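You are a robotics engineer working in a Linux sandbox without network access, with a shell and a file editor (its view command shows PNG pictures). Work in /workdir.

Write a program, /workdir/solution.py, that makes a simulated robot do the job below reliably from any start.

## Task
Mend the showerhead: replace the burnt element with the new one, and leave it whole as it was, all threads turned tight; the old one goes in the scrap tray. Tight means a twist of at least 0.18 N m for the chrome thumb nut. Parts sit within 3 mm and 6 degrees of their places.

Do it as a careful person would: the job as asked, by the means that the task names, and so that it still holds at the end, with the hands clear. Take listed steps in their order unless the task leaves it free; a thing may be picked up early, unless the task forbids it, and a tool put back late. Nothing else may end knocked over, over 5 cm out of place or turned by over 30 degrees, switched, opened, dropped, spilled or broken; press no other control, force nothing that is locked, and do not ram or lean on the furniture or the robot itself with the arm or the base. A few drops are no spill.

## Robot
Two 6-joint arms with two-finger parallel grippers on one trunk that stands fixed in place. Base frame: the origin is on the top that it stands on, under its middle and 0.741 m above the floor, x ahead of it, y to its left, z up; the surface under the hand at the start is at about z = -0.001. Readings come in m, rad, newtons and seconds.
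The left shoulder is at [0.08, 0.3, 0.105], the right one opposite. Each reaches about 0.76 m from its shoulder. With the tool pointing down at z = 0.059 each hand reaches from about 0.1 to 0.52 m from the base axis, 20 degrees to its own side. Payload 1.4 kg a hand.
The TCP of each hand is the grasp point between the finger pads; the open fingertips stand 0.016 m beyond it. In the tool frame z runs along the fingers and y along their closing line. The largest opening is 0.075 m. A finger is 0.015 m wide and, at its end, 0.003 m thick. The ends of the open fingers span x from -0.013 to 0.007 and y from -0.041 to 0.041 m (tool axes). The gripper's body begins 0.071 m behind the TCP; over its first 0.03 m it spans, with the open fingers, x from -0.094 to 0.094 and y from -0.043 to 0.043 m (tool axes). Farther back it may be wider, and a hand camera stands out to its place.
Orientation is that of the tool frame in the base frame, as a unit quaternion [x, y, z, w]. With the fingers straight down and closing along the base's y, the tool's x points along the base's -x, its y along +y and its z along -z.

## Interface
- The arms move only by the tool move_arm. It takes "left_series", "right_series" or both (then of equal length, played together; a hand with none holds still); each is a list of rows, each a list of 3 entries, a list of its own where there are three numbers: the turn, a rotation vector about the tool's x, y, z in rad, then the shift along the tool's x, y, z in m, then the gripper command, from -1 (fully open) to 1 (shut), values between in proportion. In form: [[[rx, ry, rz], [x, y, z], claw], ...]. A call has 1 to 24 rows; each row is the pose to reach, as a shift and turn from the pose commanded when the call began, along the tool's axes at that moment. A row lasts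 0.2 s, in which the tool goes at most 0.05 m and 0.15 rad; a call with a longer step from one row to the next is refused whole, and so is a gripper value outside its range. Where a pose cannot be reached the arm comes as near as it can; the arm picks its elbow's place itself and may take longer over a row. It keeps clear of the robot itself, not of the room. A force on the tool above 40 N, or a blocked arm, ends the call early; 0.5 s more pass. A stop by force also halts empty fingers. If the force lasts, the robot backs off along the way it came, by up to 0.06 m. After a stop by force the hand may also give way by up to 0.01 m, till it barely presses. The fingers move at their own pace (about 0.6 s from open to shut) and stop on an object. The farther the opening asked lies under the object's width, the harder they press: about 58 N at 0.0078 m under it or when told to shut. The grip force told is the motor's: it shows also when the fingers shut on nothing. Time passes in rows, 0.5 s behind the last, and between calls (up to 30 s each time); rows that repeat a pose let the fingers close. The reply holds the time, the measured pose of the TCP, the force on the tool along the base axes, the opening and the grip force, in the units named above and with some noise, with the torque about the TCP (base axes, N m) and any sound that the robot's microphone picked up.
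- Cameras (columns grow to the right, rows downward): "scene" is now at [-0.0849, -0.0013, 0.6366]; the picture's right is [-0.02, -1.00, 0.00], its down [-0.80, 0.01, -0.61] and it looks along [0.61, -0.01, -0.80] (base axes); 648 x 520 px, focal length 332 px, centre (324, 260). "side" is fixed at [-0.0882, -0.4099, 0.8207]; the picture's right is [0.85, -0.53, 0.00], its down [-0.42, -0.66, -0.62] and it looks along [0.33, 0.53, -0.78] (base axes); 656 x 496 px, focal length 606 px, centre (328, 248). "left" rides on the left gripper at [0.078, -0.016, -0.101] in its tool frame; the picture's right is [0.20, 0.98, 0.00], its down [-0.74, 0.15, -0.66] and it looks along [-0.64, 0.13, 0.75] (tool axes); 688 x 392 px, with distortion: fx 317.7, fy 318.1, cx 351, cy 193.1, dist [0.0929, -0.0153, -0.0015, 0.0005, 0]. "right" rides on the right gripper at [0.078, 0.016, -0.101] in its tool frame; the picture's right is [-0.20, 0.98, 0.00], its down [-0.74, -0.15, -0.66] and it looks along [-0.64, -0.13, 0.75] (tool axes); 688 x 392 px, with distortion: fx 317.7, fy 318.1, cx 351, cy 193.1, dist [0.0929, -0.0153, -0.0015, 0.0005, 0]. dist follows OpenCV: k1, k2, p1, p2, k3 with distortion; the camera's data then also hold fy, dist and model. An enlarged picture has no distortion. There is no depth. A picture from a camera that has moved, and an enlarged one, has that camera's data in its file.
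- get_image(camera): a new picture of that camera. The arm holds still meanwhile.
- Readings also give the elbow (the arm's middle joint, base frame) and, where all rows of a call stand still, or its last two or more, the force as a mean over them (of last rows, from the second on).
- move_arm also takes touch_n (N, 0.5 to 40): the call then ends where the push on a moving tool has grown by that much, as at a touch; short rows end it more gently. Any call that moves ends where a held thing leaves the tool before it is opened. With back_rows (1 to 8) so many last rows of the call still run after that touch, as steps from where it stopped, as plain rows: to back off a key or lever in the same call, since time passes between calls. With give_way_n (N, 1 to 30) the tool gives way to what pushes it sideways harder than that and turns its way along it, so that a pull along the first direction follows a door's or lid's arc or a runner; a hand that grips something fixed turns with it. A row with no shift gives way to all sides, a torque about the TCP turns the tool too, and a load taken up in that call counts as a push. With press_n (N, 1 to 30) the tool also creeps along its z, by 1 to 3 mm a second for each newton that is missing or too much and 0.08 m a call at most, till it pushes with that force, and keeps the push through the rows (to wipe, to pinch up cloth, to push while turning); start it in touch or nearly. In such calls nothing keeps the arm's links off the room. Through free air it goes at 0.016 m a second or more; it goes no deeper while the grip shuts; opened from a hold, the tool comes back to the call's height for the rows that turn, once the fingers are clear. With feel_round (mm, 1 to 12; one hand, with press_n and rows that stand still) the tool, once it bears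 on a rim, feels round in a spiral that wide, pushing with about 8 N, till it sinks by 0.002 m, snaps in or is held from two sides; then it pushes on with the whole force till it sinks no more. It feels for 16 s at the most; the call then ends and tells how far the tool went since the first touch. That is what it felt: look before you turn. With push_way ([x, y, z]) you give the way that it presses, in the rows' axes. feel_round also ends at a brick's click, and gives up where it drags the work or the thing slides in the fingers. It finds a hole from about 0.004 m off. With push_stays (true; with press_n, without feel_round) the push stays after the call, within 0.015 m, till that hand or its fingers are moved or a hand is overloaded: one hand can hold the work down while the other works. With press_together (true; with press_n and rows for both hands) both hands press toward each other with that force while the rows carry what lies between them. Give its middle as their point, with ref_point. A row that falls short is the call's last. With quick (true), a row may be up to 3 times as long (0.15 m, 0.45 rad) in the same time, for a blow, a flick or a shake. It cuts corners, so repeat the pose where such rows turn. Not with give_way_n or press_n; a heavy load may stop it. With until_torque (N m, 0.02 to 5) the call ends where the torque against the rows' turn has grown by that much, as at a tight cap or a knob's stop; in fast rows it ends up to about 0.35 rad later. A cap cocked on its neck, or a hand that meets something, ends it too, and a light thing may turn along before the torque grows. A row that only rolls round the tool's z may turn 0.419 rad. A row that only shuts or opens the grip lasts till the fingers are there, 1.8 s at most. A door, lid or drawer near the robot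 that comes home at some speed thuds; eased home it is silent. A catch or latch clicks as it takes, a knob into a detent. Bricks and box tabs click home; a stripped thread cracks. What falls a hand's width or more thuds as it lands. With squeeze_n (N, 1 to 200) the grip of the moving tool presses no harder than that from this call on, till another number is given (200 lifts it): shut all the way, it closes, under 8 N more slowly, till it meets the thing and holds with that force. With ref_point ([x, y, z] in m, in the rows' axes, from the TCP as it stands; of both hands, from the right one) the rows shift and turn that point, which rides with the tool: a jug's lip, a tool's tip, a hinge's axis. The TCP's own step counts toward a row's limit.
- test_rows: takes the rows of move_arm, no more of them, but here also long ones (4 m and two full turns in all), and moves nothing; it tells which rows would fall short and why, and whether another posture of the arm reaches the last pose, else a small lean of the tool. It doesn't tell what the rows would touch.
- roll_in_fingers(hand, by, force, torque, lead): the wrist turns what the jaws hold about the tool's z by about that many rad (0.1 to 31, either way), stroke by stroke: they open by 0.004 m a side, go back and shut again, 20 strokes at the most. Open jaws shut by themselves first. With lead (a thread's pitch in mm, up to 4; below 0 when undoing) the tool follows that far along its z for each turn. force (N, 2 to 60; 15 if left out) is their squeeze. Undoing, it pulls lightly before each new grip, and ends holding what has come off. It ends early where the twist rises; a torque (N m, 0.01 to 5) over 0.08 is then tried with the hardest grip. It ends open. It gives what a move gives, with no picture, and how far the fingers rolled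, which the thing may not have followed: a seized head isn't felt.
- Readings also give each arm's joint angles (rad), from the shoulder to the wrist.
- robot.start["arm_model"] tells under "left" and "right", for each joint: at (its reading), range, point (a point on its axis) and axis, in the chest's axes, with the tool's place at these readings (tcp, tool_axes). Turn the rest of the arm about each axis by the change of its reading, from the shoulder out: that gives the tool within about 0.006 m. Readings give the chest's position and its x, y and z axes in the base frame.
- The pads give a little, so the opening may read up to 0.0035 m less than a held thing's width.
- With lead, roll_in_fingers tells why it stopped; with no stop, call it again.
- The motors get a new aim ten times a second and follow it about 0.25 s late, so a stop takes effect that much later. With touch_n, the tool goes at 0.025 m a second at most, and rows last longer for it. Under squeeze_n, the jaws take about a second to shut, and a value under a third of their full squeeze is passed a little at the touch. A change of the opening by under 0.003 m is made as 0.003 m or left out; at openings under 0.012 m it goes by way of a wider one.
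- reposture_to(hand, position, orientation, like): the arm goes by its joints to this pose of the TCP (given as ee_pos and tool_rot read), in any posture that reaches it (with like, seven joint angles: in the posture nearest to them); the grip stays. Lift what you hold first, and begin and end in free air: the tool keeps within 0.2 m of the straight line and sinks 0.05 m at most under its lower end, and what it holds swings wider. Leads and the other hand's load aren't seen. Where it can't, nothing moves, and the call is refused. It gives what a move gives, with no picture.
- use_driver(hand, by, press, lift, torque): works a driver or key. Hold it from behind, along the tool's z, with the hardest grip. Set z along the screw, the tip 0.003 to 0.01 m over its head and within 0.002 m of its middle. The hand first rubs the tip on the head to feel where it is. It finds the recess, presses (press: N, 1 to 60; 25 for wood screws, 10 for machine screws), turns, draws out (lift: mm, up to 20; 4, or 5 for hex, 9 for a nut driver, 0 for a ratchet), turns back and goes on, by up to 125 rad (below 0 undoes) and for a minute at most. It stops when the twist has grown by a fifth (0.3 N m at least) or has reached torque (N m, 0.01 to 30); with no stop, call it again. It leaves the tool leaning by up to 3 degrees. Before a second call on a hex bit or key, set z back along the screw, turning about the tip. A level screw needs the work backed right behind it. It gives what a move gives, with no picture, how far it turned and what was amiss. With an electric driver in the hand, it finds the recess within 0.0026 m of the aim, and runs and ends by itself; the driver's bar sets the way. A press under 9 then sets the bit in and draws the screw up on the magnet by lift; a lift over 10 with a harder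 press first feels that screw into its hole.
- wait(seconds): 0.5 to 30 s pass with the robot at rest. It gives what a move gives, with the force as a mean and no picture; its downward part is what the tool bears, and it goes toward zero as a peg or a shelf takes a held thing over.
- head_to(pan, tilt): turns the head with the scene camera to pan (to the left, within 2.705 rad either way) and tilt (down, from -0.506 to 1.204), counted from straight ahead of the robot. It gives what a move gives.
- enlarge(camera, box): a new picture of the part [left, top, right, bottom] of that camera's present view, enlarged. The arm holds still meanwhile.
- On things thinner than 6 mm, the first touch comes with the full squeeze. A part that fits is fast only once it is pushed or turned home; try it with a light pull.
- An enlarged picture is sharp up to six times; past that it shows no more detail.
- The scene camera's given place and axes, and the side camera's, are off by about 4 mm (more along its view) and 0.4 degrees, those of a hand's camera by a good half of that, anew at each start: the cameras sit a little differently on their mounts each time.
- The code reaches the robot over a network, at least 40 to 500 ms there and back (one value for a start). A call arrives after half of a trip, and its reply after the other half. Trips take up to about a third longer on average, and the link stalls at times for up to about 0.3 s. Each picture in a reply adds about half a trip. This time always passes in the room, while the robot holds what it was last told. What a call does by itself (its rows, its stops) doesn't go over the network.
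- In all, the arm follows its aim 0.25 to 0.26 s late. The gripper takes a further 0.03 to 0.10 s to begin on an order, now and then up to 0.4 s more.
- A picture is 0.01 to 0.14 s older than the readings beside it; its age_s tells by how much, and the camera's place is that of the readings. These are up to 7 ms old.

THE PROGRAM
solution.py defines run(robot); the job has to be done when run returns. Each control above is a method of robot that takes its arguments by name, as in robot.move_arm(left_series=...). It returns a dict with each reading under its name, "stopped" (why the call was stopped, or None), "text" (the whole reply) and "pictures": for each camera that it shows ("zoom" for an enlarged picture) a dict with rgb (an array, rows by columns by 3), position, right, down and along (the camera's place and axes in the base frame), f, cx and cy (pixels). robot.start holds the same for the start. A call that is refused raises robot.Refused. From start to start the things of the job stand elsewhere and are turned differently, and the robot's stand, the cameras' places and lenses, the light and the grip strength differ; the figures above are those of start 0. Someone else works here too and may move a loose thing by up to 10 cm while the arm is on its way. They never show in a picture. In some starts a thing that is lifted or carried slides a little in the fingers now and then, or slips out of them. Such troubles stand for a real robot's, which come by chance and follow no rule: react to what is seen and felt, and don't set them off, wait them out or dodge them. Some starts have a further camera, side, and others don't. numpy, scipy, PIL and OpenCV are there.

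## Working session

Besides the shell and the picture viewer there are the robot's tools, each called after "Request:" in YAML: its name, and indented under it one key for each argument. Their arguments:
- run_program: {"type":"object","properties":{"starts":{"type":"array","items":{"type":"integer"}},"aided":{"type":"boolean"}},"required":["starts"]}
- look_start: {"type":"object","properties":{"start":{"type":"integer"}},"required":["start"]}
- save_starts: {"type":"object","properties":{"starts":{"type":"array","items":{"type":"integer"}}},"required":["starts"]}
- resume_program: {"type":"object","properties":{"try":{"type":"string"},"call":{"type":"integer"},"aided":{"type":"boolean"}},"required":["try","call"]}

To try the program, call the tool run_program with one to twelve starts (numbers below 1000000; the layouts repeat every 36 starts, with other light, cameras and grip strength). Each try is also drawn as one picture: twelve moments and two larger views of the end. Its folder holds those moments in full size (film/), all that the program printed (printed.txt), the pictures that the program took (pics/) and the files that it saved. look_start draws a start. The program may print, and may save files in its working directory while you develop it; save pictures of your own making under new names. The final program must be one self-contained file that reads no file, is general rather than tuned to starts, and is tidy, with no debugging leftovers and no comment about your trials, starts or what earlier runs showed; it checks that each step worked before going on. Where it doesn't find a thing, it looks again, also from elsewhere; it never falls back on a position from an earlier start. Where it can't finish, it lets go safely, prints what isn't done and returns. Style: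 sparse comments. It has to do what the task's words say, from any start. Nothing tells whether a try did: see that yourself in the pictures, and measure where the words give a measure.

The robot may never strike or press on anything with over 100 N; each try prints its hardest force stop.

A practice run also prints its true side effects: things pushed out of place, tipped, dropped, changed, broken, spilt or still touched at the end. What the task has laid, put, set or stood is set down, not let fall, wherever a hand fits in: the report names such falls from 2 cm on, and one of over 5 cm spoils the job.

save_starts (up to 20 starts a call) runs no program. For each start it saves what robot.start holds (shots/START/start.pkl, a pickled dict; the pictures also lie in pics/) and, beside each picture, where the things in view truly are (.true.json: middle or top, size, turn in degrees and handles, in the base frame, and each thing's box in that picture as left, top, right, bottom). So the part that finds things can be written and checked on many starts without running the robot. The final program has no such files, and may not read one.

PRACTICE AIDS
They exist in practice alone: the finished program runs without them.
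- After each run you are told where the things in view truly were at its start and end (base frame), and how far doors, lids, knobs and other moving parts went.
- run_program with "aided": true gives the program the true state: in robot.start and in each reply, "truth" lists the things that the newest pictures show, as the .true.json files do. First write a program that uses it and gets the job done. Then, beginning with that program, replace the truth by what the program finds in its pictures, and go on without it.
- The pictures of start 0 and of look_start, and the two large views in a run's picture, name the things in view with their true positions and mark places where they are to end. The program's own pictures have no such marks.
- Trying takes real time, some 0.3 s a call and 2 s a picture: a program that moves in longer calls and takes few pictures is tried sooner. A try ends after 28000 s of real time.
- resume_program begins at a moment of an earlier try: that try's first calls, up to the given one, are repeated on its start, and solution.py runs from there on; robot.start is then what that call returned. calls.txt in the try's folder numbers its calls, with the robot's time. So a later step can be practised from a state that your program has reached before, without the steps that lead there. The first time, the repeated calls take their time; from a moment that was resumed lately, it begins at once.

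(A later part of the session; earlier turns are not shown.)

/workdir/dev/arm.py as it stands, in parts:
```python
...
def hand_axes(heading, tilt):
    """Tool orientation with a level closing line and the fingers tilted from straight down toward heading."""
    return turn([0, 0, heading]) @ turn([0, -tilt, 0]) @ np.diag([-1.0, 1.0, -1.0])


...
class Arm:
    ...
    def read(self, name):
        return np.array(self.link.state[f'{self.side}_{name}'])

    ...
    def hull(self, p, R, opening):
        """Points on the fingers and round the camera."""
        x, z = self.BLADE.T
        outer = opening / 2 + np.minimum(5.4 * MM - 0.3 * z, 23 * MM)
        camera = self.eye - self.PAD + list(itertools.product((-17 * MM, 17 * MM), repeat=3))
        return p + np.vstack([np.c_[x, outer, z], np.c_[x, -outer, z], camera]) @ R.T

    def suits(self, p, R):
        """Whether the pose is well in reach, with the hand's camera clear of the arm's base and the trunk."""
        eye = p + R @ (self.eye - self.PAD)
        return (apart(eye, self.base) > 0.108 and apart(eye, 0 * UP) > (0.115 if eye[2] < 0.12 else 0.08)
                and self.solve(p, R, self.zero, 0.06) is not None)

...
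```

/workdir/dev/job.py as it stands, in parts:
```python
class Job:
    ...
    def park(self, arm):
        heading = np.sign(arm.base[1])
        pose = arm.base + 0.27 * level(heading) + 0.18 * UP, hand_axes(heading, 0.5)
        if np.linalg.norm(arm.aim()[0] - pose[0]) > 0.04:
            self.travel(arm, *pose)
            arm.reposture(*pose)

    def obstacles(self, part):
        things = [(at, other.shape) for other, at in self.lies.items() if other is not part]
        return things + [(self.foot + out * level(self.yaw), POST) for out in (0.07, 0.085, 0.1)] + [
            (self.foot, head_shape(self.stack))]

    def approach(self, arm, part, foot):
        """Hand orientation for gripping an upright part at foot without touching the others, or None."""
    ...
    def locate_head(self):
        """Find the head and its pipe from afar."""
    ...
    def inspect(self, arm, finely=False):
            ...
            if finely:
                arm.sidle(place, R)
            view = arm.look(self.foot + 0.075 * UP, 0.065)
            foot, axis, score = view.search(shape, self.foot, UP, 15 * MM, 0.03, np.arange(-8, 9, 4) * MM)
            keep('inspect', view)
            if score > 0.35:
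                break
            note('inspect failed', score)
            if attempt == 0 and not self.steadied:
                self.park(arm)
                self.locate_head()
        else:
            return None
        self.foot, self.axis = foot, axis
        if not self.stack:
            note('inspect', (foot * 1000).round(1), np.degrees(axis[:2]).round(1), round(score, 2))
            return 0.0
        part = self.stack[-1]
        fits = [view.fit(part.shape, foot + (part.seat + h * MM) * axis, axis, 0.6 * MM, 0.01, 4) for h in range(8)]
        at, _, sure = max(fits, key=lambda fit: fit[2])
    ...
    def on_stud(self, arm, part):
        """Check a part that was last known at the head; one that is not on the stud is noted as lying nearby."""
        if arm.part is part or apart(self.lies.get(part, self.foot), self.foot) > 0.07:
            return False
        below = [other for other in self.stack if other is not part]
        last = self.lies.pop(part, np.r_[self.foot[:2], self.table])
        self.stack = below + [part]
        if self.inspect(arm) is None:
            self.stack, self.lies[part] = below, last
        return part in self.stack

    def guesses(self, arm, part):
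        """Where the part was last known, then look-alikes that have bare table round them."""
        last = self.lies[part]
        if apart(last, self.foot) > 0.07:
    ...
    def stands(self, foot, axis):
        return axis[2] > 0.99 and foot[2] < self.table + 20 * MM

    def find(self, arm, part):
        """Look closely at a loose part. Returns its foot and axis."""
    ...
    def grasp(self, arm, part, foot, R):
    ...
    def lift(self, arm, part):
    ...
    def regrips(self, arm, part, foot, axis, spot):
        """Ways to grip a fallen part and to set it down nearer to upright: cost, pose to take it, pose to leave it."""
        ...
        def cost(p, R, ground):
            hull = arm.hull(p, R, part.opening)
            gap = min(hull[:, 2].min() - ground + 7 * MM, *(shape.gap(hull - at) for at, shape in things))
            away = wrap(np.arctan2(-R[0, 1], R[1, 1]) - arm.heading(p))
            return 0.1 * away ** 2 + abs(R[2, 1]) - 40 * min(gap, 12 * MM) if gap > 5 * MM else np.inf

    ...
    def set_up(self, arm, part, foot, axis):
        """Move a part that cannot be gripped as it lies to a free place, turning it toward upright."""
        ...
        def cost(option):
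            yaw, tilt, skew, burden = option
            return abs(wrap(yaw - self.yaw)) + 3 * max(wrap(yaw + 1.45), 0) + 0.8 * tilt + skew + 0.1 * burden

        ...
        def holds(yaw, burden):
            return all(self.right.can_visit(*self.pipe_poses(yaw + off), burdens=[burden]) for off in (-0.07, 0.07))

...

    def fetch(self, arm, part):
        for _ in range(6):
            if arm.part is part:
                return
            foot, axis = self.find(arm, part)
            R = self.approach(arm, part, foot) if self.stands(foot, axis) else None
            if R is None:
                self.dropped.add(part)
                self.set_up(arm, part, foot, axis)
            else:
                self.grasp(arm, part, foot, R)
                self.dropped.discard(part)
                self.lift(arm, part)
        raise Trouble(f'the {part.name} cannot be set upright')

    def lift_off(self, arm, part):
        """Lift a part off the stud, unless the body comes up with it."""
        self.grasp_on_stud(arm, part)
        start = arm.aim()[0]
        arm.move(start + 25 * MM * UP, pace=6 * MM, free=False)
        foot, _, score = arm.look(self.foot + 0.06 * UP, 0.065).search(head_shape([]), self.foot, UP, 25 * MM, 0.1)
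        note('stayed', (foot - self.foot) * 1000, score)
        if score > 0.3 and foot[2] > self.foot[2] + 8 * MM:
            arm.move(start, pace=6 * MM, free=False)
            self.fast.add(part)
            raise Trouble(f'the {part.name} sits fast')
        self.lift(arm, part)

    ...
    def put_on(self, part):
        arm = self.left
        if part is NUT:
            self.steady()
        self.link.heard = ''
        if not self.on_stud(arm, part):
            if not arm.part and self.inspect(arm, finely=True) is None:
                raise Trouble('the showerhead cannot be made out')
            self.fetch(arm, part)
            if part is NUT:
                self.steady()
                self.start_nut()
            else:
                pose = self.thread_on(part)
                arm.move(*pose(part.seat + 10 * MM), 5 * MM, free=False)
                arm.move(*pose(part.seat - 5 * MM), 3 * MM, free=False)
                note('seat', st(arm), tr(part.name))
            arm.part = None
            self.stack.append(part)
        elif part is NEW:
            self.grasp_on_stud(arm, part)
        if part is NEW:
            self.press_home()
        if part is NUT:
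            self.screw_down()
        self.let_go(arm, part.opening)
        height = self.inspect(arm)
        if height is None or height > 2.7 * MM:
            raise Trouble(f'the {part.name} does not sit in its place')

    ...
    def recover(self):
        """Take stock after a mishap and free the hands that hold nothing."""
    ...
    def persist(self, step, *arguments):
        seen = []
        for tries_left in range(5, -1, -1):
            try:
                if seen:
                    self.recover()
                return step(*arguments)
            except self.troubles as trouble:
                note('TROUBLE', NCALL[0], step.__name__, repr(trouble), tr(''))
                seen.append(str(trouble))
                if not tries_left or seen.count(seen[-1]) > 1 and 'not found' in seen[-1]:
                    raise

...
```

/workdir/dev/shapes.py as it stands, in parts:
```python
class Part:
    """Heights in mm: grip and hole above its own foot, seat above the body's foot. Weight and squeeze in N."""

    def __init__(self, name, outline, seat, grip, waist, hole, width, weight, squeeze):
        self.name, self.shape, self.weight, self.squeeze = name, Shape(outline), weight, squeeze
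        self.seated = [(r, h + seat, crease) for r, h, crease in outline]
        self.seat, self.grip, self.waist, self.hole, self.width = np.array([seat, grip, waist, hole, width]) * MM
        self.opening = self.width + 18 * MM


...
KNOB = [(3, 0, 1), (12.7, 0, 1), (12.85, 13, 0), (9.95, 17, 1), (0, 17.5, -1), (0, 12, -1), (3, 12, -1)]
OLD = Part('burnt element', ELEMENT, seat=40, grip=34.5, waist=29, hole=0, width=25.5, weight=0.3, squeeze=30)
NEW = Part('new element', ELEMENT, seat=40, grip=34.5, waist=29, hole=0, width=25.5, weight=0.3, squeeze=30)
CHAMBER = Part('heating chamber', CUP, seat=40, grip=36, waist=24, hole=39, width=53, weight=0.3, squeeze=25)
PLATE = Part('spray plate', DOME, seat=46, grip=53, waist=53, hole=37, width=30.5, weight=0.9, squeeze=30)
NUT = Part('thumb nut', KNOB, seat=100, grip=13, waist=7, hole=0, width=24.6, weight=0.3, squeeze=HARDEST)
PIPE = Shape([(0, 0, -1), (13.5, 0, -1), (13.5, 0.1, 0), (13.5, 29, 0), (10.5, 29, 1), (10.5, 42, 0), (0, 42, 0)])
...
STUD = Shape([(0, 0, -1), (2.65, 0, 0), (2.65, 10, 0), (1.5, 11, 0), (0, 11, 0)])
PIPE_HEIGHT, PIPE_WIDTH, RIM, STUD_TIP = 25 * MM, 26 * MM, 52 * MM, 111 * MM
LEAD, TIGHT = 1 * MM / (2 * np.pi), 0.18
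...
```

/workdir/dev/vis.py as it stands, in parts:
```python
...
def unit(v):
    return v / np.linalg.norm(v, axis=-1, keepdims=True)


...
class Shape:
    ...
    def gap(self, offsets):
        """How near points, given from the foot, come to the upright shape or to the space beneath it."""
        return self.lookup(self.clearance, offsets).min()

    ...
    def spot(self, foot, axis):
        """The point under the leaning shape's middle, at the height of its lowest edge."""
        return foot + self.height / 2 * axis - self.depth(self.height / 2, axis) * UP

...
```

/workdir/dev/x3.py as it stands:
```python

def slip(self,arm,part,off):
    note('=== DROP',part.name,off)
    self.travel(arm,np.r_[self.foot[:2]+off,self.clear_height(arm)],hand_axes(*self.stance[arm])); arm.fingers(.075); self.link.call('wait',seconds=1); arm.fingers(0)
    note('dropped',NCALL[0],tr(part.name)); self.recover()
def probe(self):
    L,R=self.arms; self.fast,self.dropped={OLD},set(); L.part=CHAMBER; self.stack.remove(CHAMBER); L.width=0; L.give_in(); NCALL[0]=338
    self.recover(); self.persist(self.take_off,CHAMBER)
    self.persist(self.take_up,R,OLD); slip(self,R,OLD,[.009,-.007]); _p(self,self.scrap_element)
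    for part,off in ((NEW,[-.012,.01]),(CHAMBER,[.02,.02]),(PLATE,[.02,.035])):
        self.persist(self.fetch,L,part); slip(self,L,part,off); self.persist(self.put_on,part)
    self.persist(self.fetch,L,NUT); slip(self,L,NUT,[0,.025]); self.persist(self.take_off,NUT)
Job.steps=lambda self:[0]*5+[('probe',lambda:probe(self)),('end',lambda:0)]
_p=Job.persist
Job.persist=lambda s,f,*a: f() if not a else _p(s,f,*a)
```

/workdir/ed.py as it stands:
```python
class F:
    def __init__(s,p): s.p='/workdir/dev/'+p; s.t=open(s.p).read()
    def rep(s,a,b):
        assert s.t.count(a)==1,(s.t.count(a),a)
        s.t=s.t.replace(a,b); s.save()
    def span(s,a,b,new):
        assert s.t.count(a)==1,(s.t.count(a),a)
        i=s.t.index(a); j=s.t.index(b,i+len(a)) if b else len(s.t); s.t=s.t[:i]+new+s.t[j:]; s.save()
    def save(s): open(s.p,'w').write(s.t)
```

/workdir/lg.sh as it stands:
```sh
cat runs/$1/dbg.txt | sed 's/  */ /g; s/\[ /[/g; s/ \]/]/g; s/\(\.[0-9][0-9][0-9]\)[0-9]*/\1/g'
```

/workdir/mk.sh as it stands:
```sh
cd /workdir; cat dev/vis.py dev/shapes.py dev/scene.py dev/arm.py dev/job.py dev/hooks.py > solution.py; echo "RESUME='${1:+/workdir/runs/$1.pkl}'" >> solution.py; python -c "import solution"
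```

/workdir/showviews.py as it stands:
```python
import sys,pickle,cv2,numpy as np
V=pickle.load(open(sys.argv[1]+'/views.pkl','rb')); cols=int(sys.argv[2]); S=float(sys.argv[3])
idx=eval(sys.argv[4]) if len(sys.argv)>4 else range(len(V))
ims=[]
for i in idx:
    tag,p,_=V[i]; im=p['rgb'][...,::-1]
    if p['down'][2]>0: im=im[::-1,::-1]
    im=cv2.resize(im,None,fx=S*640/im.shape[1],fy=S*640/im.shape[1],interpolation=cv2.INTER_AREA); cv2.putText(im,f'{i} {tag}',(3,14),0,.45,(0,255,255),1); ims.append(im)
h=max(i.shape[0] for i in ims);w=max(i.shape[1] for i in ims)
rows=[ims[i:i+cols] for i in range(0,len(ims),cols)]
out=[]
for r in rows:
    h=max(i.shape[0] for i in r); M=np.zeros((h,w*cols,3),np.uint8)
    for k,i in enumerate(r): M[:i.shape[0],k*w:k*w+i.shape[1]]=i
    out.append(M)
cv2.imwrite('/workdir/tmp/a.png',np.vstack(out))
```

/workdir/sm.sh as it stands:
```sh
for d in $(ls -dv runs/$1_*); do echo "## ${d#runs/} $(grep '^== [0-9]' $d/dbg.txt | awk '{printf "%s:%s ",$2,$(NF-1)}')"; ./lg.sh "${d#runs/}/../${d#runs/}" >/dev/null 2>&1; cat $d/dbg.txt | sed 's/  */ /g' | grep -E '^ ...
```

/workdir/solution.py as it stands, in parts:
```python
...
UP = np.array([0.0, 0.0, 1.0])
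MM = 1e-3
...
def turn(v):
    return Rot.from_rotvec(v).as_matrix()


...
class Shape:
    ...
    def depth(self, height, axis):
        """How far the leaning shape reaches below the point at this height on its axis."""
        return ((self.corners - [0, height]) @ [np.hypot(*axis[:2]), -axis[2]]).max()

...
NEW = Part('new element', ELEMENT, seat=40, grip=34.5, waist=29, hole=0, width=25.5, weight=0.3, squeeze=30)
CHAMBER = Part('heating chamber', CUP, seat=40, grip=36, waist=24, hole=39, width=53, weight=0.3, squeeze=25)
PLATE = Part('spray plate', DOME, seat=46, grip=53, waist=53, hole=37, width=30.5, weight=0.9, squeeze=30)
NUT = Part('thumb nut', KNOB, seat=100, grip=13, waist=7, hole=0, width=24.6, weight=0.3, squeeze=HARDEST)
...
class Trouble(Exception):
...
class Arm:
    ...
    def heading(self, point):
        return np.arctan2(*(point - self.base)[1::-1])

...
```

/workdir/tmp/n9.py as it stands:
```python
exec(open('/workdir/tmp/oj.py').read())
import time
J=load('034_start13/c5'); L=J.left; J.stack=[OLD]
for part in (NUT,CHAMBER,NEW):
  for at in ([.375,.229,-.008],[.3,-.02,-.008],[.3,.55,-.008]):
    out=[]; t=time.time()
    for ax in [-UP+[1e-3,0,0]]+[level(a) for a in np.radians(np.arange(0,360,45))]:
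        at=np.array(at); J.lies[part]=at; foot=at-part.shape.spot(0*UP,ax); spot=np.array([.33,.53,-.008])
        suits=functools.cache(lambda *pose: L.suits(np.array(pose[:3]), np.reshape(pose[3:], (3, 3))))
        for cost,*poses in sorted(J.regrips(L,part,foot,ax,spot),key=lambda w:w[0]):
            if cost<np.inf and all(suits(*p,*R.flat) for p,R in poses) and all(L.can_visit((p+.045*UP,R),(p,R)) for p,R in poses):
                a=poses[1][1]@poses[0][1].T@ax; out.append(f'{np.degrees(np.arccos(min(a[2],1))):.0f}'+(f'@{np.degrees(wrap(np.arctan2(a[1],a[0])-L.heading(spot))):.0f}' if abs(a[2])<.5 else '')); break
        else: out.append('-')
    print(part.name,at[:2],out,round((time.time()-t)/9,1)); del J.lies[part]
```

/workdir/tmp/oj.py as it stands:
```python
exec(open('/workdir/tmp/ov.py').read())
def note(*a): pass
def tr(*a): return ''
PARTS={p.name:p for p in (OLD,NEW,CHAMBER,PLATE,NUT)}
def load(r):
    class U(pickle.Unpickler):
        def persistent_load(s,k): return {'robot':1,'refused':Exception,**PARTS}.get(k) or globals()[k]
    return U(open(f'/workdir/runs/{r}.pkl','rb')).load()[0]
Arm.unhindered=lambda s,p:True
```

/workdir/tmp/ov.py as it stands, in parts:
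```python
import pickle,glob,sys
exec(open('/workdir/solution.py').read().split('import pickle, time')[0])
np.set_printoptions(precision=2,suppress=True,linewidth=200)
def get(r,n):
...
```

```bash
cd /workdir; ./lg.sh 044_start13 | grep -vE '^( down|spot|find|lift|tilt|MOVED| pull|pipe|inspect)'| sed 's/array//g; s/) body:.*//' | cut -c1-210 | head -40;  python showviews.py runs/044_start13 2 1 "[i for i,v in enumerate(V) if 'fallen' in v[0]][4:6]"
```

```text
== 5 probe 314 577.6
fallen [287.658 110.964 44.466] [(([290., 119., 60.]), ([-0.13, -0.6 , 0.79]), 0.66)] [0.66, 0.65, 0.65, 0.41, 0.4, 0.4, 0.4, 0.39] chamber:[297 110 76] y-105 t38
regrip -1.49 [285.737 97.703 88.201] [0.97 -0.22 -0.01] [0.01 0.1 -0.99] [-0.62 0.78 0.] [0.42 0.33 -0.85] [-0. -0. 1.]
refined [0.45 -0.833 1.452] 0.705
pinch #386 miss=[-0.5 0.3 1.2] F=[-1. 0.4 0.1] Tz=0.01 w=53.4 chamber:[297 110 76] y-105 t38
STOP 388 stopped in row 8 (left hand): the held thing left the tool; the commanded pose is now the measured one [0.294, 0.091, 0.163] [0.216, -0.531, 0.194]
TROUBLE 388 take_off Stopped('stopped in row 8 (left hand): the held thing left the tool; the commanded pose is now the measured one'
fallen [288.546 111.768 44.265] [(([289., 118., 60.]), ([-0.08, -0.6 , 0.8]), 0.68)] [0.68, 0.68, 0.68, 0.42, 0.42, 0.42, 0.42, 0.24] chamber:[297 110 76] y-113 t38
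regrip -1.48 [285.456 96.55 88.748] [1. -0.08 0.04] [0.05 0.1 -0.99] [-0.61 0.8 0.] [0.42 0.32 -0.85] [0. 0. 1.]
refined [1.709 1.967 1.206] 0.642
pinch #425 miss=[-0.4 -0. 1.8] F=[0.5 0.5 -0.2] Tz=0.01 w=51.9 chamber:[298 110 76] y-113 t38
laid [400.7 571.6 -8.8] chamber:[408 577 12] y22 t0
fallen [400.705 571.596 -8.812] [(([400., 574., -9.]), ([0.02, -0.01, 1.]), 0.79)] [0.79, 0.79, 0.47, 0.47, 0.26, 0.25, 0.24, 0.21] chamber:[408 577 12] y22 t0
pinch #466 miss=[0.7 0.6 1.6] F=[1.4 1.2 1.] Tz=0.02 w=51.9 chamber:[408 577 12] y22 t0
laid [353. 543.1 -7.6] chamber:[359 545 12] y23 t0
head [288.324 111.953 -7.341] 0.83 -84.4 0.78 body:[300 88 47] y-85 t0
pinch #514 miss=[-0.6 0.6 0.] F=[-0.4 0.5 0.7] Tz=0.0 w=26.0 burnt:[300 117 50] y-84 t0
HEARD 539 pop
pinch #570 miss=[-1.2 0.6 1.7] F=[0.6 0.8 -0.5] Tz=0.03 w=25.3 burnt:[303 115 51] y-87 t0
stayed [-0.5 -0.595 -0.044] 0.671
=== DROP burnt element [0.009, -0.007]
dropped 578 burnt:[339 102 54] y-114 t73
fallen [294.206 111.191 43.691] [(([314., 106., 47.]), ([0.89, -0.36, 0.29]), 0.65)] [0.65, 0.65, 0.61, 0.44, 0.36, 0.35, 0.33, 0.32] burnt:[339 102 54] y-114 t73
TROUBLE 599 scrap_element Trouble('the fallen burnt element cannot be gripped'
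fallen [294.324 111.025 43.67] [(([312., 106., 47.]), ([0.93, -0.31, 0.22]), 0.66)] [0.66, 0.47, 0.45, 0.38, 0.36, 0.34, 0.32, 0.27] burnt:[339 102 54] y-114 t73
TROUBLE 620 scrap_element Trouble('the fallen burnt element cannot be gripped'
fallen [294.839 110.856 43.784] [(([315., 106., 46.]), ([0.88, -0.37, 0.3]), 0.7)] [0.7, 0.7, 0.49, 0.37, 0.37, 0.36, 0.35, 0.34] burnt:[339 102 54] y-114 t73
TROUBLE 641 scrap_element Trouble('the fallen burnt element cannot be gripped'
fallen [294.206 111.163 43.617] [(([314., 107., 46.]), ([0.88, -0.37, 0.3]), 0.68)] [0.68, 0.48, 0.39, 0.38, 0.37, 0.37, 0.37, 0.36] burnt:[339 102 54] y-114 t73
TROUBLE 663 scrap_element Trouble('the fallen burnt element cannot be gripped'
fallen [294.654 110.803 43.645] [(([314., 107., 46.]), ([0.88, -0.37, 0.3]), 0.67)] [0.67, 0.44, 0.42, 0.38, 0.35, 0.34, 0.34, 0.33] burnt:[339 102 54] y-114 t73
TROUBLE 684 scrap_element Trouble('the fallen burnt element cannot be gripped'
fallen [294.663 110.874 43.569] [(([315., 106., 46.]), ([0.88, -0.37, 0.3]), 0.69)] [0.69, 0.48, 0.46, 0.43, 0.4, 0.36, 0.35, 0.34] burnt:[339 102 54] y-114 t73
TROUBLE 705 scrap_element Trouble('the fallen burnt element cannot be gripped'
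== FAIL Traceback (most recent call last):
 File "solution.py", line 1674, in run
 job.persist(*step)
 ~~~~~~~~~~~^^^^^^^
 File "solution.py", line 1693, in <lambda>
 Job.persist=lambda s,f,*a: f() if not a else _p(s,f,*a)
```

View /workdir/tmp/a.png

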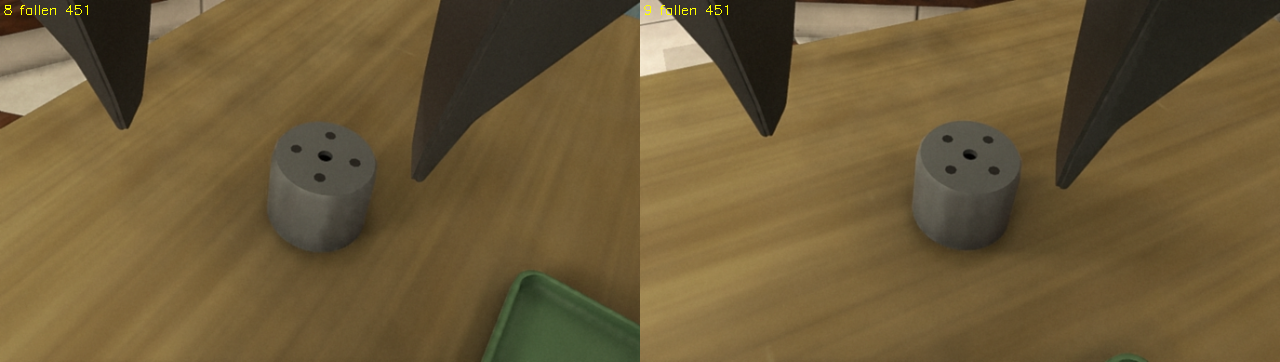

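```bash
cd /workdir && grep -n "def regrips" -A50 dev/job.py | cut -c1-150; cat > tmp/n10.py <<'EOF'
exec(open('/workdir/tmp/oj.py').read())
J=load('034_start13/c5'); J.stack=[]; J.foot=np.array([.2943,.111,-.0083]); part=OLD
foot,ax=np.array([.314,.107,.046]),unit(np.array([.88,-.37,.3])); J.lies[part]=part.shape.spot(foot,ax)
for A in J.arms:
  for tilt in (-.4,0,.3):
    R=hand_axes(-.4,tilt); p=foot+part.waist*ax; h=A.hull(p,R,part.opening)
    print(A.side,tilt,A.suits(p,R),h[:,2].min()-J.lies[part][2],np.array([s.gap(h-at) for at,s in J.obstacles(part)])*1000)
  W=sorted(J.regrips(A,part,foot,ax,np.array([.251,-.131,-.005]) if A is J.right else np.array([.35,.54,-.008])),key=lambda w:w[0]); print(len(W),sum(w[0]<np.inf for w in W))
  ok=[(A.suits(*w[1]),A.suits(*w[2])) for w in W if w[0]<np.inf]; print(np.sum(ok,0),np.all(ok,1).sum() if ok else 0)
EOF
python tmp/n10.py
```

```text
403:    def regrips(self, arm, part, foot, axis, spot):
404-        """Ways to grip a fallen part and to set it down nearer to upright: cost, pose to take it, pose to leave it."""
405-        things, lean = self.obstacles(part), np.arccos(axis[2])
406-        height = part.grip if lean < 1 else part.waist
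407-        ground = min(self.lies[part][2], foot[2] - part.shape.depth(0, axis))
408-
409-        def cost(p, R, ground):
410-            hull = arm.hull(p, R, part.opening)
411-            gap = min(hull[:, 2].min() - ground + 7 * MM, *(shape.gap(hull - at) for at, shape in things))
412-            away = wrap(np.arctan2(-R[0, 1], R[1, 1]) - arm.heading(p))
413-            return 0.1 * away ** 2 + abs(R[2, 1]) - 40 * min(gap, 12 * MM) if gap > 5 * MM else np.inf
414-
415-        for heading, tilt in itertools.product(np.arange(-1.9, 2, 0.19), np.arange(-0.7, 0.9, 0.1)):
416-            R = hand_axes(arm.heading(foot) + heading, tilt)
417-            skew = np.arcsin(R[:, 1] @ axis)
418-            take = foot + height * axis, turn(skew * unit(np.cross(axis, R[:, 1]))) @ R
419-            first = cost(*take, ground) if abs(skew) < 0.15 else np.inf
420-            if first == np.inf:
421-                continue
422-            pivot = unit(np.cross(axis, UP)) if lean < 2.7 else take[1][:, 1]
423-            angles = [*(lean - np.arange(0, min(lean, 0.7), 0.16)), 0] if lean < 2 else [-1.45, -1.3, 0, 1.3, 1.45]
424-            for angle, away in itertools.product(angles, np.arange(-1.5, 1.6, 0.5)):
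425-                spin = turn((arm.heading(spot) + away - arm.heading(foot) - heading) * UP) @ turn(angle * pivot)
426-                after, R = spin @ axis, spin @ take[1]
427-                p = spot + part.shape.depth(height, after) * UP + (height - part.shape.height / 2) * after * [1, 1, 0]
428-                gain = abs(angle) + 0.5 * (after[2] < 0.5) * after @ level(arm.heading(spot))
429-                yield first + cost(p, R, spot[2]) - gain, take, (p, R)
430-
431-    def set_up(self, arm, part, foot, axis):
432-        """Move a part that cannot be gripped as it lies to a free place, turning it toward upright."""
433-        spot = (self.scrap_spot() if part is OLD else self.free_spot(part, 70 * MM))[0]
434-        suits = functools.cache(lambda *pose: arm.suits(np.array(pose[:3]), np.reshape(pose[3:], (3, 3))))
435-        for cost, *poses in sorted(self.regrips(arm, part, foot, axis, spot), key=lambda way: way[0]):
436-            if (cost < np.inf and all(suits(*p, *R.flat) for p, R in poses)
437-                    and all(arm.can_visit((p + 45 * MM * UP, R), (p, R)) for p, R in poses)):
438-                break
439-        else:
440-            raise Trouble(f'the fallen {part.name} cannot be gripped')
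441-        (grip, R), (leave, S) = poses
442-        note('regrip', round(cost, 2), grip * 1000, R[:, 1].round(2), R[:, 2].round(2), S[:, 1].round(2), S[:, 2].round(2), (S @ R.T @ axis).round
443-        arm.fingers(part.opening)
444-        self.travel(arm, grip + 45 * MM * UP, R)
445-        arm.trim(2 * MM)
446-        view = arm.look(grip, part.shape.radius + 30 * MM)
447-        seen, _, score = view.search(part.shape, foot, axis, 8 * MM, 0.02)
448-        keep('regrip', view)
449-        note('refined', (seen - foot) * 1000, score)
450-        arm.move(view.on_level(view.pixels(grip + seen - foot), grip[2]) if score > 0.3 else grip, R, 6 * MM)
451-        self.pinch(arm, part)
452-        self.lift(arm, part)
453-        self.lay(arm, spot, S, leave - spot)
left -0.4 False 0.017072585643452463 [25.4 22.6 23.8 20.6 20.6 20.6  1.8]
left 0 True 0.018193456135864473 [25.4 22.6 24.  20.6 20.6 20.6  3. ]
left 0.3 True 0.016688986920893187 [25.4 22.6 23.6 20.6 20.6 20.6  1.4]
0 0
0.0 0
right -0.4 False 0.017072585643452463 [25.4 22.6 23.8 20.6 20.6 20.6  1.8]
right 0 False 0.018193456135864473 [25.4 22.6 24.  20.6 20.6 20.6  3. ]
right 0.3 True 0.016688986920893187 [25.4 22.6 23.6 20.6 20.6 20.6  1.4]
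0 0
0.0 0
```

```bash
cd /workdir && cat > tmp/e.py <<'EOF'
from ed import F
f=F('job.py')
f.rep("        ground = min(self.lies[part][2], foot[2] - part.shape.depth(0, axis))\n","")
f.rep("- 40 * min(gap, 12 * MM) if gap > 5 * MM else np.inf","- 60 * min(gap, 10 * MM) if gap > 3 * MM else np.inf")
f.span("        for heading, tilt in itertools.product(np.arange(-1.9","            pivot =",'''        for heading, tilt, short in itertools.product(np.arange(-1.9, 2, 0.19), np.arange(-0.7, 0.9, 0.1), (0, 4 * MM)):
            R = hand_axes(arm.heading(foot) + heading, tilt)
            skew = np.arcsin(R[:, 1] @ axis)
            R = turn(skew * unit(np.cross(axis, R[:, 1]))) @ R
            take = foot + height * axis - short * R[:, 2], R
            first = cost(*take, part.shape.spot(foot, axis)[2]) + 30 * short if abs(skew) < 0.15 else np.inf
            if first == np.inf:
                continue
''')
f.rep('''                p = spot + part.shape.depth(height, after) * UP + (height - part.shape.height / 2) * after * [1, 1, 0]
''','''                p = spot - part.shape.spot(-height * after, after) - short * R[:, 2]
''')
EOF
PYTHONPATH=. python tmp/e.py; ./mk.sh; python tmp/n10.py | grep -v '^[lr]'; python tmp/n9.py 2>/dev/null;  ./mk.sh 034_start13/c5 && cat dev/x3.py >> solution.py && python -c "import solution"
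```

```text
1260 741
[340 682] 326
1974 1223
[ 224 1098] 186
thumb nut [0.38 0.23] ['97@-29', '28', '18', '37', '9', '9', '28', '37', '28'] 0.7
thumb nut [ 0.3  -0.02] ['106@-94', '-', '-', '37', '28', '-', '-', '37', '90@-3'] 0.4
thumb nut [0.3  0.55] ['97@-29', '28', '37', '28', '9', '9', '9', '28', '9'] 0.9
heating chamber [0.38 0.23] ['105@-29', '28', '18', '18', '0', '0', '28', '18', '18'] 0.8
heating chamber [ 0.3  -0.02] ['97@-29', '-', '28', '28', '9', '-', '9', '28', '37'] 0.8
heating chamber [0.3  0.55] ['97@0', '18', '28', '18', '0', '0', '0', '9', '9'] 0.9
new element [0.38 0.23] ['97@0', '28', '18', '28', '0', '0', '37', '28', '18'] 0.7
new element [ 0.3  -0.02] ['106@-94', '-', '-', '37', '-', '-', '0', '28', '37'] 0.5
new element [0.3  0.55] ['97@0', '18', '28', '18', '0', '0', '0', '18', '9'] 0.8
```

Request:
resume_program:
  try: "034_start13"
  call: 338
  aided: true

```text
start 13: the program ran to its end; ended at 1228 s after 347 calls; force stops 0; side effects: sh burnt was dropped, not set down; picture: runs/045_start13/film.png
truly, at the start (base frame, m): shower head body middle [0.305, 0.09, 0.047], turned -71.0 degrees; pale blue spray plate middle [0.296, 0.117, 0.064], turned -71.0 degrees; new element middle [0.247, 0.39, 0.013], turned 99.0 degrees; chrome thumb nut middle [0.296, 0.117, 0.1], turned -71.0 degrees; scrap tray inside top [0.288, -0.125, -0.005], turned -100.0 degrees; shower parts tray middle [0.311, 0.375, -0.002], turned -89.0 degrees; scrap tray middle [0.288, -0.125, -0.002], turned -100.0 degrees; shower head leaflet middle [0.542, 0.046, 0.124], turned -87.0 degrees
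truly, at the end (base frame, m): shower head body middle [0.305, 0.09, 0.047], turned -86.0 degrees; grey heating chamber middle [0.362, 0.547, 0.012], turned 40.0 degrees; pale blue spray plate middle [0.355, 0.365, 0.022], turned -77.0 degrees; new element middle [0.247, 0.391, 0.013], turned 99.0 degrees; chrome thumb nut middle [0.499, 0.332, 0.0], turned -103.0 degrees; burnt element middle [0.305, 0.091, 0.049], turned 54.0 degrees; scrap tray inside top [0.288, -0.125, -0.005], turned -100.0 degrees; shower parts tray middle [0.311, 0.375, -0.002], turned -89.0 degrees; scrap tray middle [0.288, -0.125, -0.002], turned -100.0 degrees
```

```bash
cd /workdir; ./lg.sh 045_start13 | sed -n '/=== DROP/,$p'| grep -vE '^( down|spot|find|lift|tilt|MOVED| pull|pipe|inspect)'| sed 's/array//g; s/) body:.*//' | cut -c1-210 | head -7;  python showviews.py runs/045_start13 2 1 "[i for i,v in enumerate(V) if 'fallen' in v[0]][-2:]"
```

```text
=== DROP burnt element [0.009, -0.007]
dropped 560 burnt:[305 91 49] y54 t108
fallen [292.745 115.062 43.875] [(([289., 102., 54.]), ([0.34, -0.89, -0.29]), 0.6)] [0.6, 0.6, 0.38, 0.36, 0.33, 0.33, 0.3, 0.29] burnt:[305 91 49] y54 t108
TROUBLE 581 scrap_element Trouble('the fallen burnt element cannot be gripped'
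fallen [295.392 113.732 43.972] [(([290., 103., 54.]), ([0.36, -0.88, -0.31]), 0.64)] [0.64, 0.34, 0.33, 0.32, 0.29, 0.28, 0.27, 0.27] burnt:[305 91 49] y54 t108
TROUBLE 601 scrap_element Trouble('the fallen burnt element cannot be gripped'
fallen [294.829 113.676 43.843] [(([289., 103., 56.]), ([0.37, -0.85, -0.38]), 0.61)] [0.61, 0.6, 0.47, 0.41, 0.36, 0.34, 0.3, 0.28] burnt:[305 91 49] y54 t108
```

View /workdir/tmp/a.png

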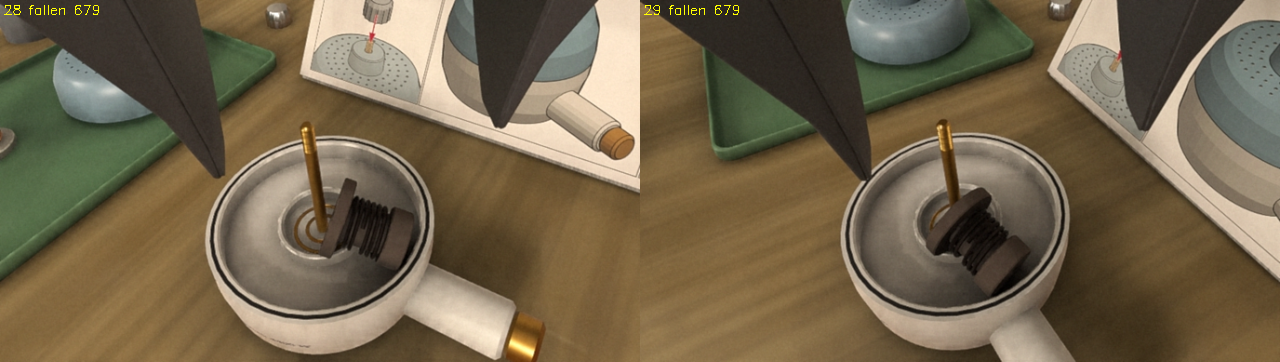

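```bash
cd /workdir && cat > tmp/e.py <<'EOF'
from ed import F
f=F('job.py')
f.rep("        height = part.grip if lean < 1 else part.waist\n","        holds = list(itertools.product([part.grip] if lean < 1 else part.waists, (0, 4 * MM)))\n")
f.rep("        for heading, tilt, short in itertools.product(np.arange(-1.9, 2, 0.19), np.arange(-0.7, 0.9, 0.1), (0, 4 * MM)):\n","        for heading, tilt, hold in itertools.product(np.arange(-1.9, 2, 0.19), np.arange(-0.7, 0.9, 0.1), holds):\n            height, short = hold\n")
f.rep("+ 30 * short if abs(skew) < 0.15 else np.inf","if abs(skew) < 0.15 else np.inf")
f.rep("yield first + cost(p, R, spot[2]) - gain, take, (p, R)","yield first + cost(p, R, spot[2]) + 0.12 * holds.index(hold) - gain, take, (p, R)")
f=F('shapes.py')
f.t=f.t.replace("waist=29,","waists=[29, 17],").replace("waist=24,","waists=[24],").replace("waist=53,","waists=[53],").replace("waist=7,","waists=[7],"); f.save()
f.rep("seat, grip, waist, hole, width, weight, squeeze):","seat, grip, waists, hole, width, weight, squeeze):")
f.rep("        self.seat, self.grip, self.waist, self.hole, self.width = np.array([seat, grip, waist, hole, width]) * MM\n","        self.seat, self.grip, self.hole, self.width, *self.waists = np.array([seat, grip, hole, width, *waists]) * MM\n")
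f.rep('''"""Heights in mm: grip and hole above its own foot, seat above the body's foot. Weight and squeeze in N."""''','''"""Seat is the height of its foot in the head. Grip, waists (grips when it lies) and hole count from that foot.

    Lengths are given in mm, weight and squeeze in N.
    """''')
f.rep("PIPE_HEIGHT, PIPE_WIDTH, RIM, STUD_TIP = 25 * MM, 26 * MM, 52 * MM, 111 * MM","PIPE_HEIGHT, PIPE_WIDTH, RIM, STUD_TIP = 25 * MM, 26 * MM, 52 * MM, 111 * MM")
EOF
PYTHONPATH=. python tmp/e.py; ./mk.sh; sed -i 's/part.waist\*/part.waists[1]*/; s/\[.314,.107,.046\]/[.290,.103,.054]/; s/\[.88,-.37,.3\]/[.36,-.88,-.31]/; s/\[.2943,.111,-.0083\]/[.2954,.1137,-.008]/; s/hand_axes(-.4,tilt)/hand_axes(1.96 if A is J.right else -1.18,tilt)/' tmp/n10.py; python tmp/n10.py
```

```text
left -0.4 False 0.00940235683929937 [25.4 22.6 22.4 19.2 20.6 20.6  5.6]
left 0 True 0.01052322733171138 [25.4 22.6 22.4 20.6 20.6 20.6  2.6]
left 0.3 True 0.009018758116740095 [25.4 22.6 22.4 20.6 20.6 20.6  3.4]
1890 409
[262 357] 252
right -0.4 False 0.00940235683929937 [25.4 22.6 22.4 20.6 20.6 20.6  2.4]
right 0 True 0.01052322733171138 [25.4 22.6 22.4 20.6 20.6 20.6  2.8]
right 0.3 True 0.009018758116740095 [25.4 22.6 22.4 20.6 20.6 20.6  4.2]
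2184 595
[462 509] 385
```

```bash
cd /workdir && ./mk.sh 034_start13/c5 && cat dev/x3.py >> solution.py && python -c "import solution"
```

```text
(no output)
```

Request:
resume_program:
  try: "034_start13"
  call: 338
  aided: true

```text
start 13: the program ran to its end; ended at 1769 s after 767 calls; force stops 0; side effects: none; picture: runs/046_start13/film.png
truly, at the start (base frame, m): shower head body middle [0.305, 0.09, 0.047], turned -71.0 degrees; pale blue spray plate middle [0.296, 0.117, 0.064], turned -71.0 degrees; new element middle [0.247, 0.39, 0.013], turned 99.0 degrees; chrome thumb nut middle [0.296, 0.117, 0.1], turned -71.0 degrees; scrap tray inside top [0.288, -0.125, -0.005], turned -100.0 degrees; shower parts tray middle [0.311, 0.375, -0.002], turned -89.0 degrees; scrap tray middle [0.288, -0.125, -0.002], turned -100.0 degrees; shower head leaflet middle [0.542, 0.046, 0.124], turned -87.0 degrees
truly, at the end (base frame, m): shower head body middle [0.306, 0.09, 0.047], turned -85.0 degrees; grey heating chamber middle [0.304, 0.118, 0.052], turned -148.0 degrees; pale blue spray plate middle [0.322, 0.146, 0.076], turned -75.0 degrees; new element middle [0.303, 0.118, 0.05], turned 105.0 degrees; chrome thumb nut middle [0.499, 0.332, 0.0], turned -103.0 degrees; burnt element middle [0.254, -0.132, 0.013], turned -30.0 degrees; scrap tray inside top [0.288, -0.125, -0.005], turned -100.0 degrees; shower parts tray middle [0.311, 0.375, -0.002], turned -89.0 degrees; scrap tray middle [0.288, -0.125, -0.002], turned -100.0 degrees; shower head leaflet middle [0.551, 0.047, 0.124], turned -89.0 degrees
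```

```bash
cd /workdir; ./lg.sh 046_start13 | sed -n '/=== DROP/,$p'| grep -vE '^( down|spot|find|lift|tilt|MOVED| pull| press|pipe|inspect|held|pinch|laid|seat)'| sed 's/array//g; s/) body:.*leaflet/ leaflet/' | cut -c1-190 | head -44;  python showviews.py runs/046_start13 2 1 "[i for i,v in enumerate(V) if 'fallen' in v[0]][-2:]"
```

```text
=== DROP burnt element [0.009, -0.007]
dropped 523 burnt:[325 100 49] y-142 t108
fallen [293.803 113.099 43.897] [(([305., 108., 54.]), ([0.68, -0.66, -0.31]), 0.68)] [0.68, 0.68, 0.31, 0.3, 0.29, 0.28, 0.28, 0.25] burnt:[325 100 49] y-142 t108
regrip -2.02 [324.373 89.219 44.945] [0.69 0.73 -0.03] [-0.48 0.43 -0.77] [-0.57 0.82 -0.01] [0.63 0.43 -0.65] [0.25 0.19 0.95]
refined [-3.001 -0.936 1.595] 0.725
fallen [248.095 -133.316 -4.718] [(([247., -133., -7.]), ([0.01, 0. , 1.]), 0.67)] [0.67, 0.66, 0.21, 0.21, 0.17, 0.17, 0.17, 0.16] burnt:[257 -128 13] y-35 t0
STOP 607 stopped in row 6 (right hand): the held thing left the tool; the commanded pose is now the measured one [0.204, 0.535, 0.196] [0.249, -0.124, 0.101]
TROUBLE 607 scrap_element Stopped('stopped in row 6 (right hand): the held thing left the tool; the commanded pose is now the measured one' leaflet:[542 46 124] y-87 t0 | chamber:[361 544 12
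fallen [248.329 -134.135 -6.124] [(([250., -129., -7.]), ([0.01, -0. , 1.]), 0.67)] [0.67, 0.67, 0.24, 0.19, 0.18, 0.18, 0.18, 0.15] burnt:[261 -125 13] y-33 t0
scrap [0.243 -0.138 -0.004] [0.245 -0.137 -0.004] 0.675 -0.051 burnt:[254 -132 13] y-30 t0 | tray:[288 -125 -2] y-100 t0
=== DROP new element [-0.012, 0.01]
dropped 682 new:[279 135 55] y58 t20
fallen [293.047 112.591 44.614] [(([275., 128., 40.]), ([-0.31, 0.22, 0.93]), 0.51)] [0.51, 0.51, 0.51, 0.51, 0.33, 0.31, 0.28, 0.28] new:[279 135 55] y58 t20
regrip -1.57 [263.992 135.418 72.416] [0.62 0.78 0.02] [0.17 -0.11 -0.98] [0.24 0.97 0.] [-0.18 0.04 -0.98] [-0. 0. 1.]
refined [0.429 0.038 -0.745] 0.418
fallen [375.287 220.257 -6.404] [(([377., 222., -9.]), ([0., -0., 1.]), 0.74)] [0.74, 0.73, 0.35, 0.31, 0.31, 0.29, 0.27, 0.27] new:[388 225 9] y85 t0
peck [0. 0. 0.] #765 miss=[0.2 -0.2 -2.4] F=[0.7 -1.1 0.9] Tz=0.04 w=25.7 new:[303 117 111] y104 t0
HEARD 788 snap
=== DROP heating chamber [0.02, 0.02]
dropped 820 chamber:[407 92 18] y-100 t90
fallen [292.579 112.168 44.286] [(([265., 131., 72.]), ([-0.3 , 0.43, 0.85]), 0.38)] [0.38, 0.37, 0.34, 0.29, 0.26, 0.24, 0.24, 0.23] chamber:[407 92 18] y-100 t90
fallen [398.834 88.083 -8.603] [(([417., 82., 19.]), ([-0.98, 0.2 , -0.]), 0.64)] [0.64, 0.64, 0.63, 0.63, 0.39, 0.39, 0.39, 0.23] chamber:[407 92 18] y-100 t90
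regrip -1.83 [393.148 86.467 19.27] [0.2 0.98 0.] [0.29 -0.06 -0.96] [0.76 0.65 0.] [-0.38 0.45 -0.81] [-0.39 0.45 0.8]
refined [1.088 1.815 0.127] 0.672
fallen [393.648 566.807 -7.871] [(([416., 542., -9.]), ([0.02, -0.01, 1.]), 0.72)] [0.72, 0.72, 0.45, 0.39, 0.26, 0.22, 0.2, 0.19] chamber:[423 547 12] y-118 t0
peck [0. 0. 0.] #927 miss=[-0.6 0.2 0.8] F=[0.5 0.2 -0.2] Tz=-0.02 w=53.0 chamber:[303 117 78] y-147 t0
=== DROP spray plate [0.02, 0.035]
dropped 961 plate:[322 146 76] y-75 t30
TROUBLE 1033 put_on Trouble('the showerhead was not found' leaflet:[551 47 124] y-89 t0 | chamber:[304 118 52] y-148 t0 | burnt:[254 -132 13] y-30 t0
TROUBLE 1105 put_on Trouble('the showerhead was not found' leaflet:[551 47 124] y-89 t0 | chamber:[304 118 52] y-148 t0 | burnt:[254 -132 13] y-30 t0
== FAIL Traceback (most recent call last):
 File "solution.py", line 1678, in run
 job.persist(*step)
 ~~~~~~~~~~~^^^^^^^
 File "solution.py", line 1697, in <lambda>
 Job.persist=lambda s,f,*a: f() if not a else _p(s,f,*a)
 ~^^
 File "solution.py", line 1695, in <lambda>
 Job.steps=lambda self:[0]*5+[('probe',lambda:probe(self)),('end',lambda:0)]
 ~~~~~^^^^^^
 File "solution.py", line 1693, in probe
 self.persist(self.fetch,L,part); slip(self,L,part,off); self.persist(self.put_on,part)
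 ~~~~~~~~~~~~^^^^^^^^^^^^^^^^^^
 File "solution.py", line 1697, in <lambda>
```

View /workdir/tmp/a.png

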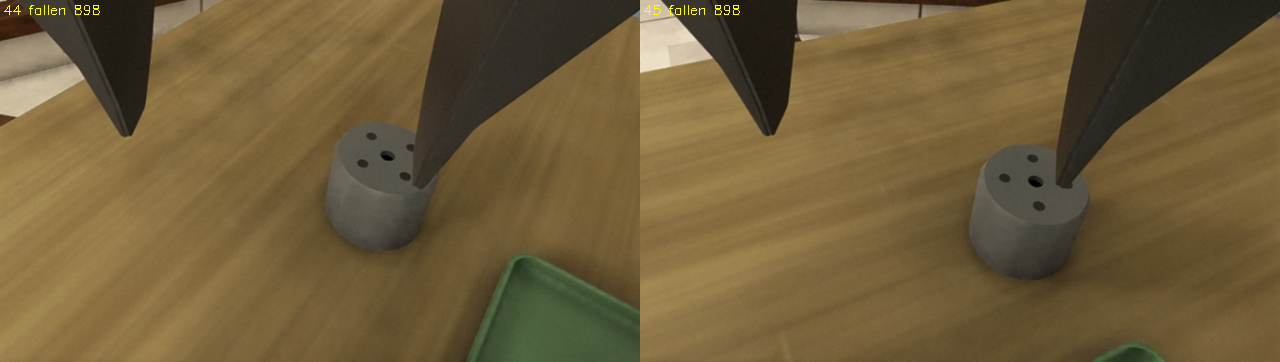

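```bash
cd /workdir && cat > tmp/e.py <<'EOF'
from ed import F
f=F('job.py')
f.rep('''            if attempt == 0 and not self.steadied:
                self.park(arm)
                self.locate_head()
''','''            if attempt == 0 and not self.steadied and not self.dropped:
                self.park(arm)
                with contextlib.suppress(Trouble):
                    self.locate_head()
''')
f.rep('''            self.stack, self.lies[part] = below, last
        return part in self.stack
''','''            self.stack, self.lies[part] = below, last
            self.dropped.add(part)
            return False
        self.dropped.discard(part)
        return True
''')
f.span('    def fetch(self','    def lift_off','''    def make_ready(self, arm, part):
        """Find a loose part and, if need be, set it upright. Returns its foot and how to turn the hand to it."""
        for _ in range(6):
            foot, axis = self.find(arm, part)
            R = self.approach(arm, part, foot) if self.stands(foot, axis) else None
            if R is not None:
                self.dropped.discard(part)
                return foot, R
            self.dropped.add(part)
            self.set_up(arm, part, foot, axis)
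        raise Trouble(f'the {part.name} cannot be set upright')

    def fetch(self, arm, part):
        if not arm.part:
            self.grasp(arm, part, *self.make_ready(arm, part))
            self.lift(arm, part)

''')
f.rep('''        if not self.on_stud(arm, part):
            if not arm.part and self.inspect''','''        if not self.on_stud(arm, part):
            if not arm.part and part in self.dropped:
                self.make_ready(arm, part)
            if not arm.part and self.inspect''')
t=open('dev/x3.py').read()
t=t.replace("self.persist(self.take_up,R,OLD); slip(self,R,OLD,[.009,-.007]); _p(self,self.scrap_element)","self.persist(self.put_on,CHAMBER)").replace("self.recover(); self.persist(self.take_off,CHAMBER)","self.recover()").replace("((NEW,[-.012,.01]),(CHAMBER,[.02,.02]),(PLATE,[.02,.035]))","((PLATE,[.02,.035]),)")
t=t.replace("self.persist(self.take_off,NUT)","self.persist(self.put_on,NUT)")
open('dev/x3.py','w').write(t)
EOF
PYTHONPATH=. python tmp/e.py; ./mk.sh 034_start13/c5 && cat dev/x3.py >> solution.py && python -c "import solution"
```

```text
(no output)
```

Request:
resume_program:
  try: "034_start13"
  call: 338
  aided: true

```text
start 13: the program ran to its end; ended at 1685 s after 597 calls; force stops 0; side effects: sh body is still touched; picture: runs/047_start13/film.png
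truly, at the start (base frame, m): shower head body middle [0.305, 0.09, 0.047], turned -71.0 degrees; pale blue spray plate middle [0.296, 0.117, 0.064], turned -71.0 degrees; new element middle [0.247, 0.39, 0.013], turned 99.0 degrees; chrome thumb nut middle [0.296, 0.117, 0.1], turned -71.0 degrees; scrap tray inside top [0.288, -0.125, -0.005], turned -100.0 degrees; shower parts tray middle [0.311, 0.375, -0.002], turned -89.0 degrees; scrap tray middle [0.288, -0.125, -0.002], turned -100.0 degrees; shower head leaflet middle [0.542, 0.046, 0.124], turned -87.0 degrees
truly, at the end (base frame, m): shower head body middle [0.307, 0.09, 0.047], turned -86.0 degrees; grey heating chamber middle [0.305, 0.117, 0.052], turned 5.0 degrees; pale blue spray plate middle [0.305, 0.117, 0.064], turned 28.0 degrees; new element middle [0.247, 0.39, 0.013], turned 99.0 degrees; chrome thumb nut middle [0.305, 0.118, 0.1], turned -36.0 degrees; scrap tray inside top [0.288, -0.125, -0.005], turned -100.0 degrees; scrap tray middle [0.288, -0.125, -0.002], turned -100.0 degrees; shower head leaflet middle [0.549, 0.051, 0.124], turned -89.0 degrees; shower parts tray middle [0.311, 0.375, -0.002], turned -89.0 degrees
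```

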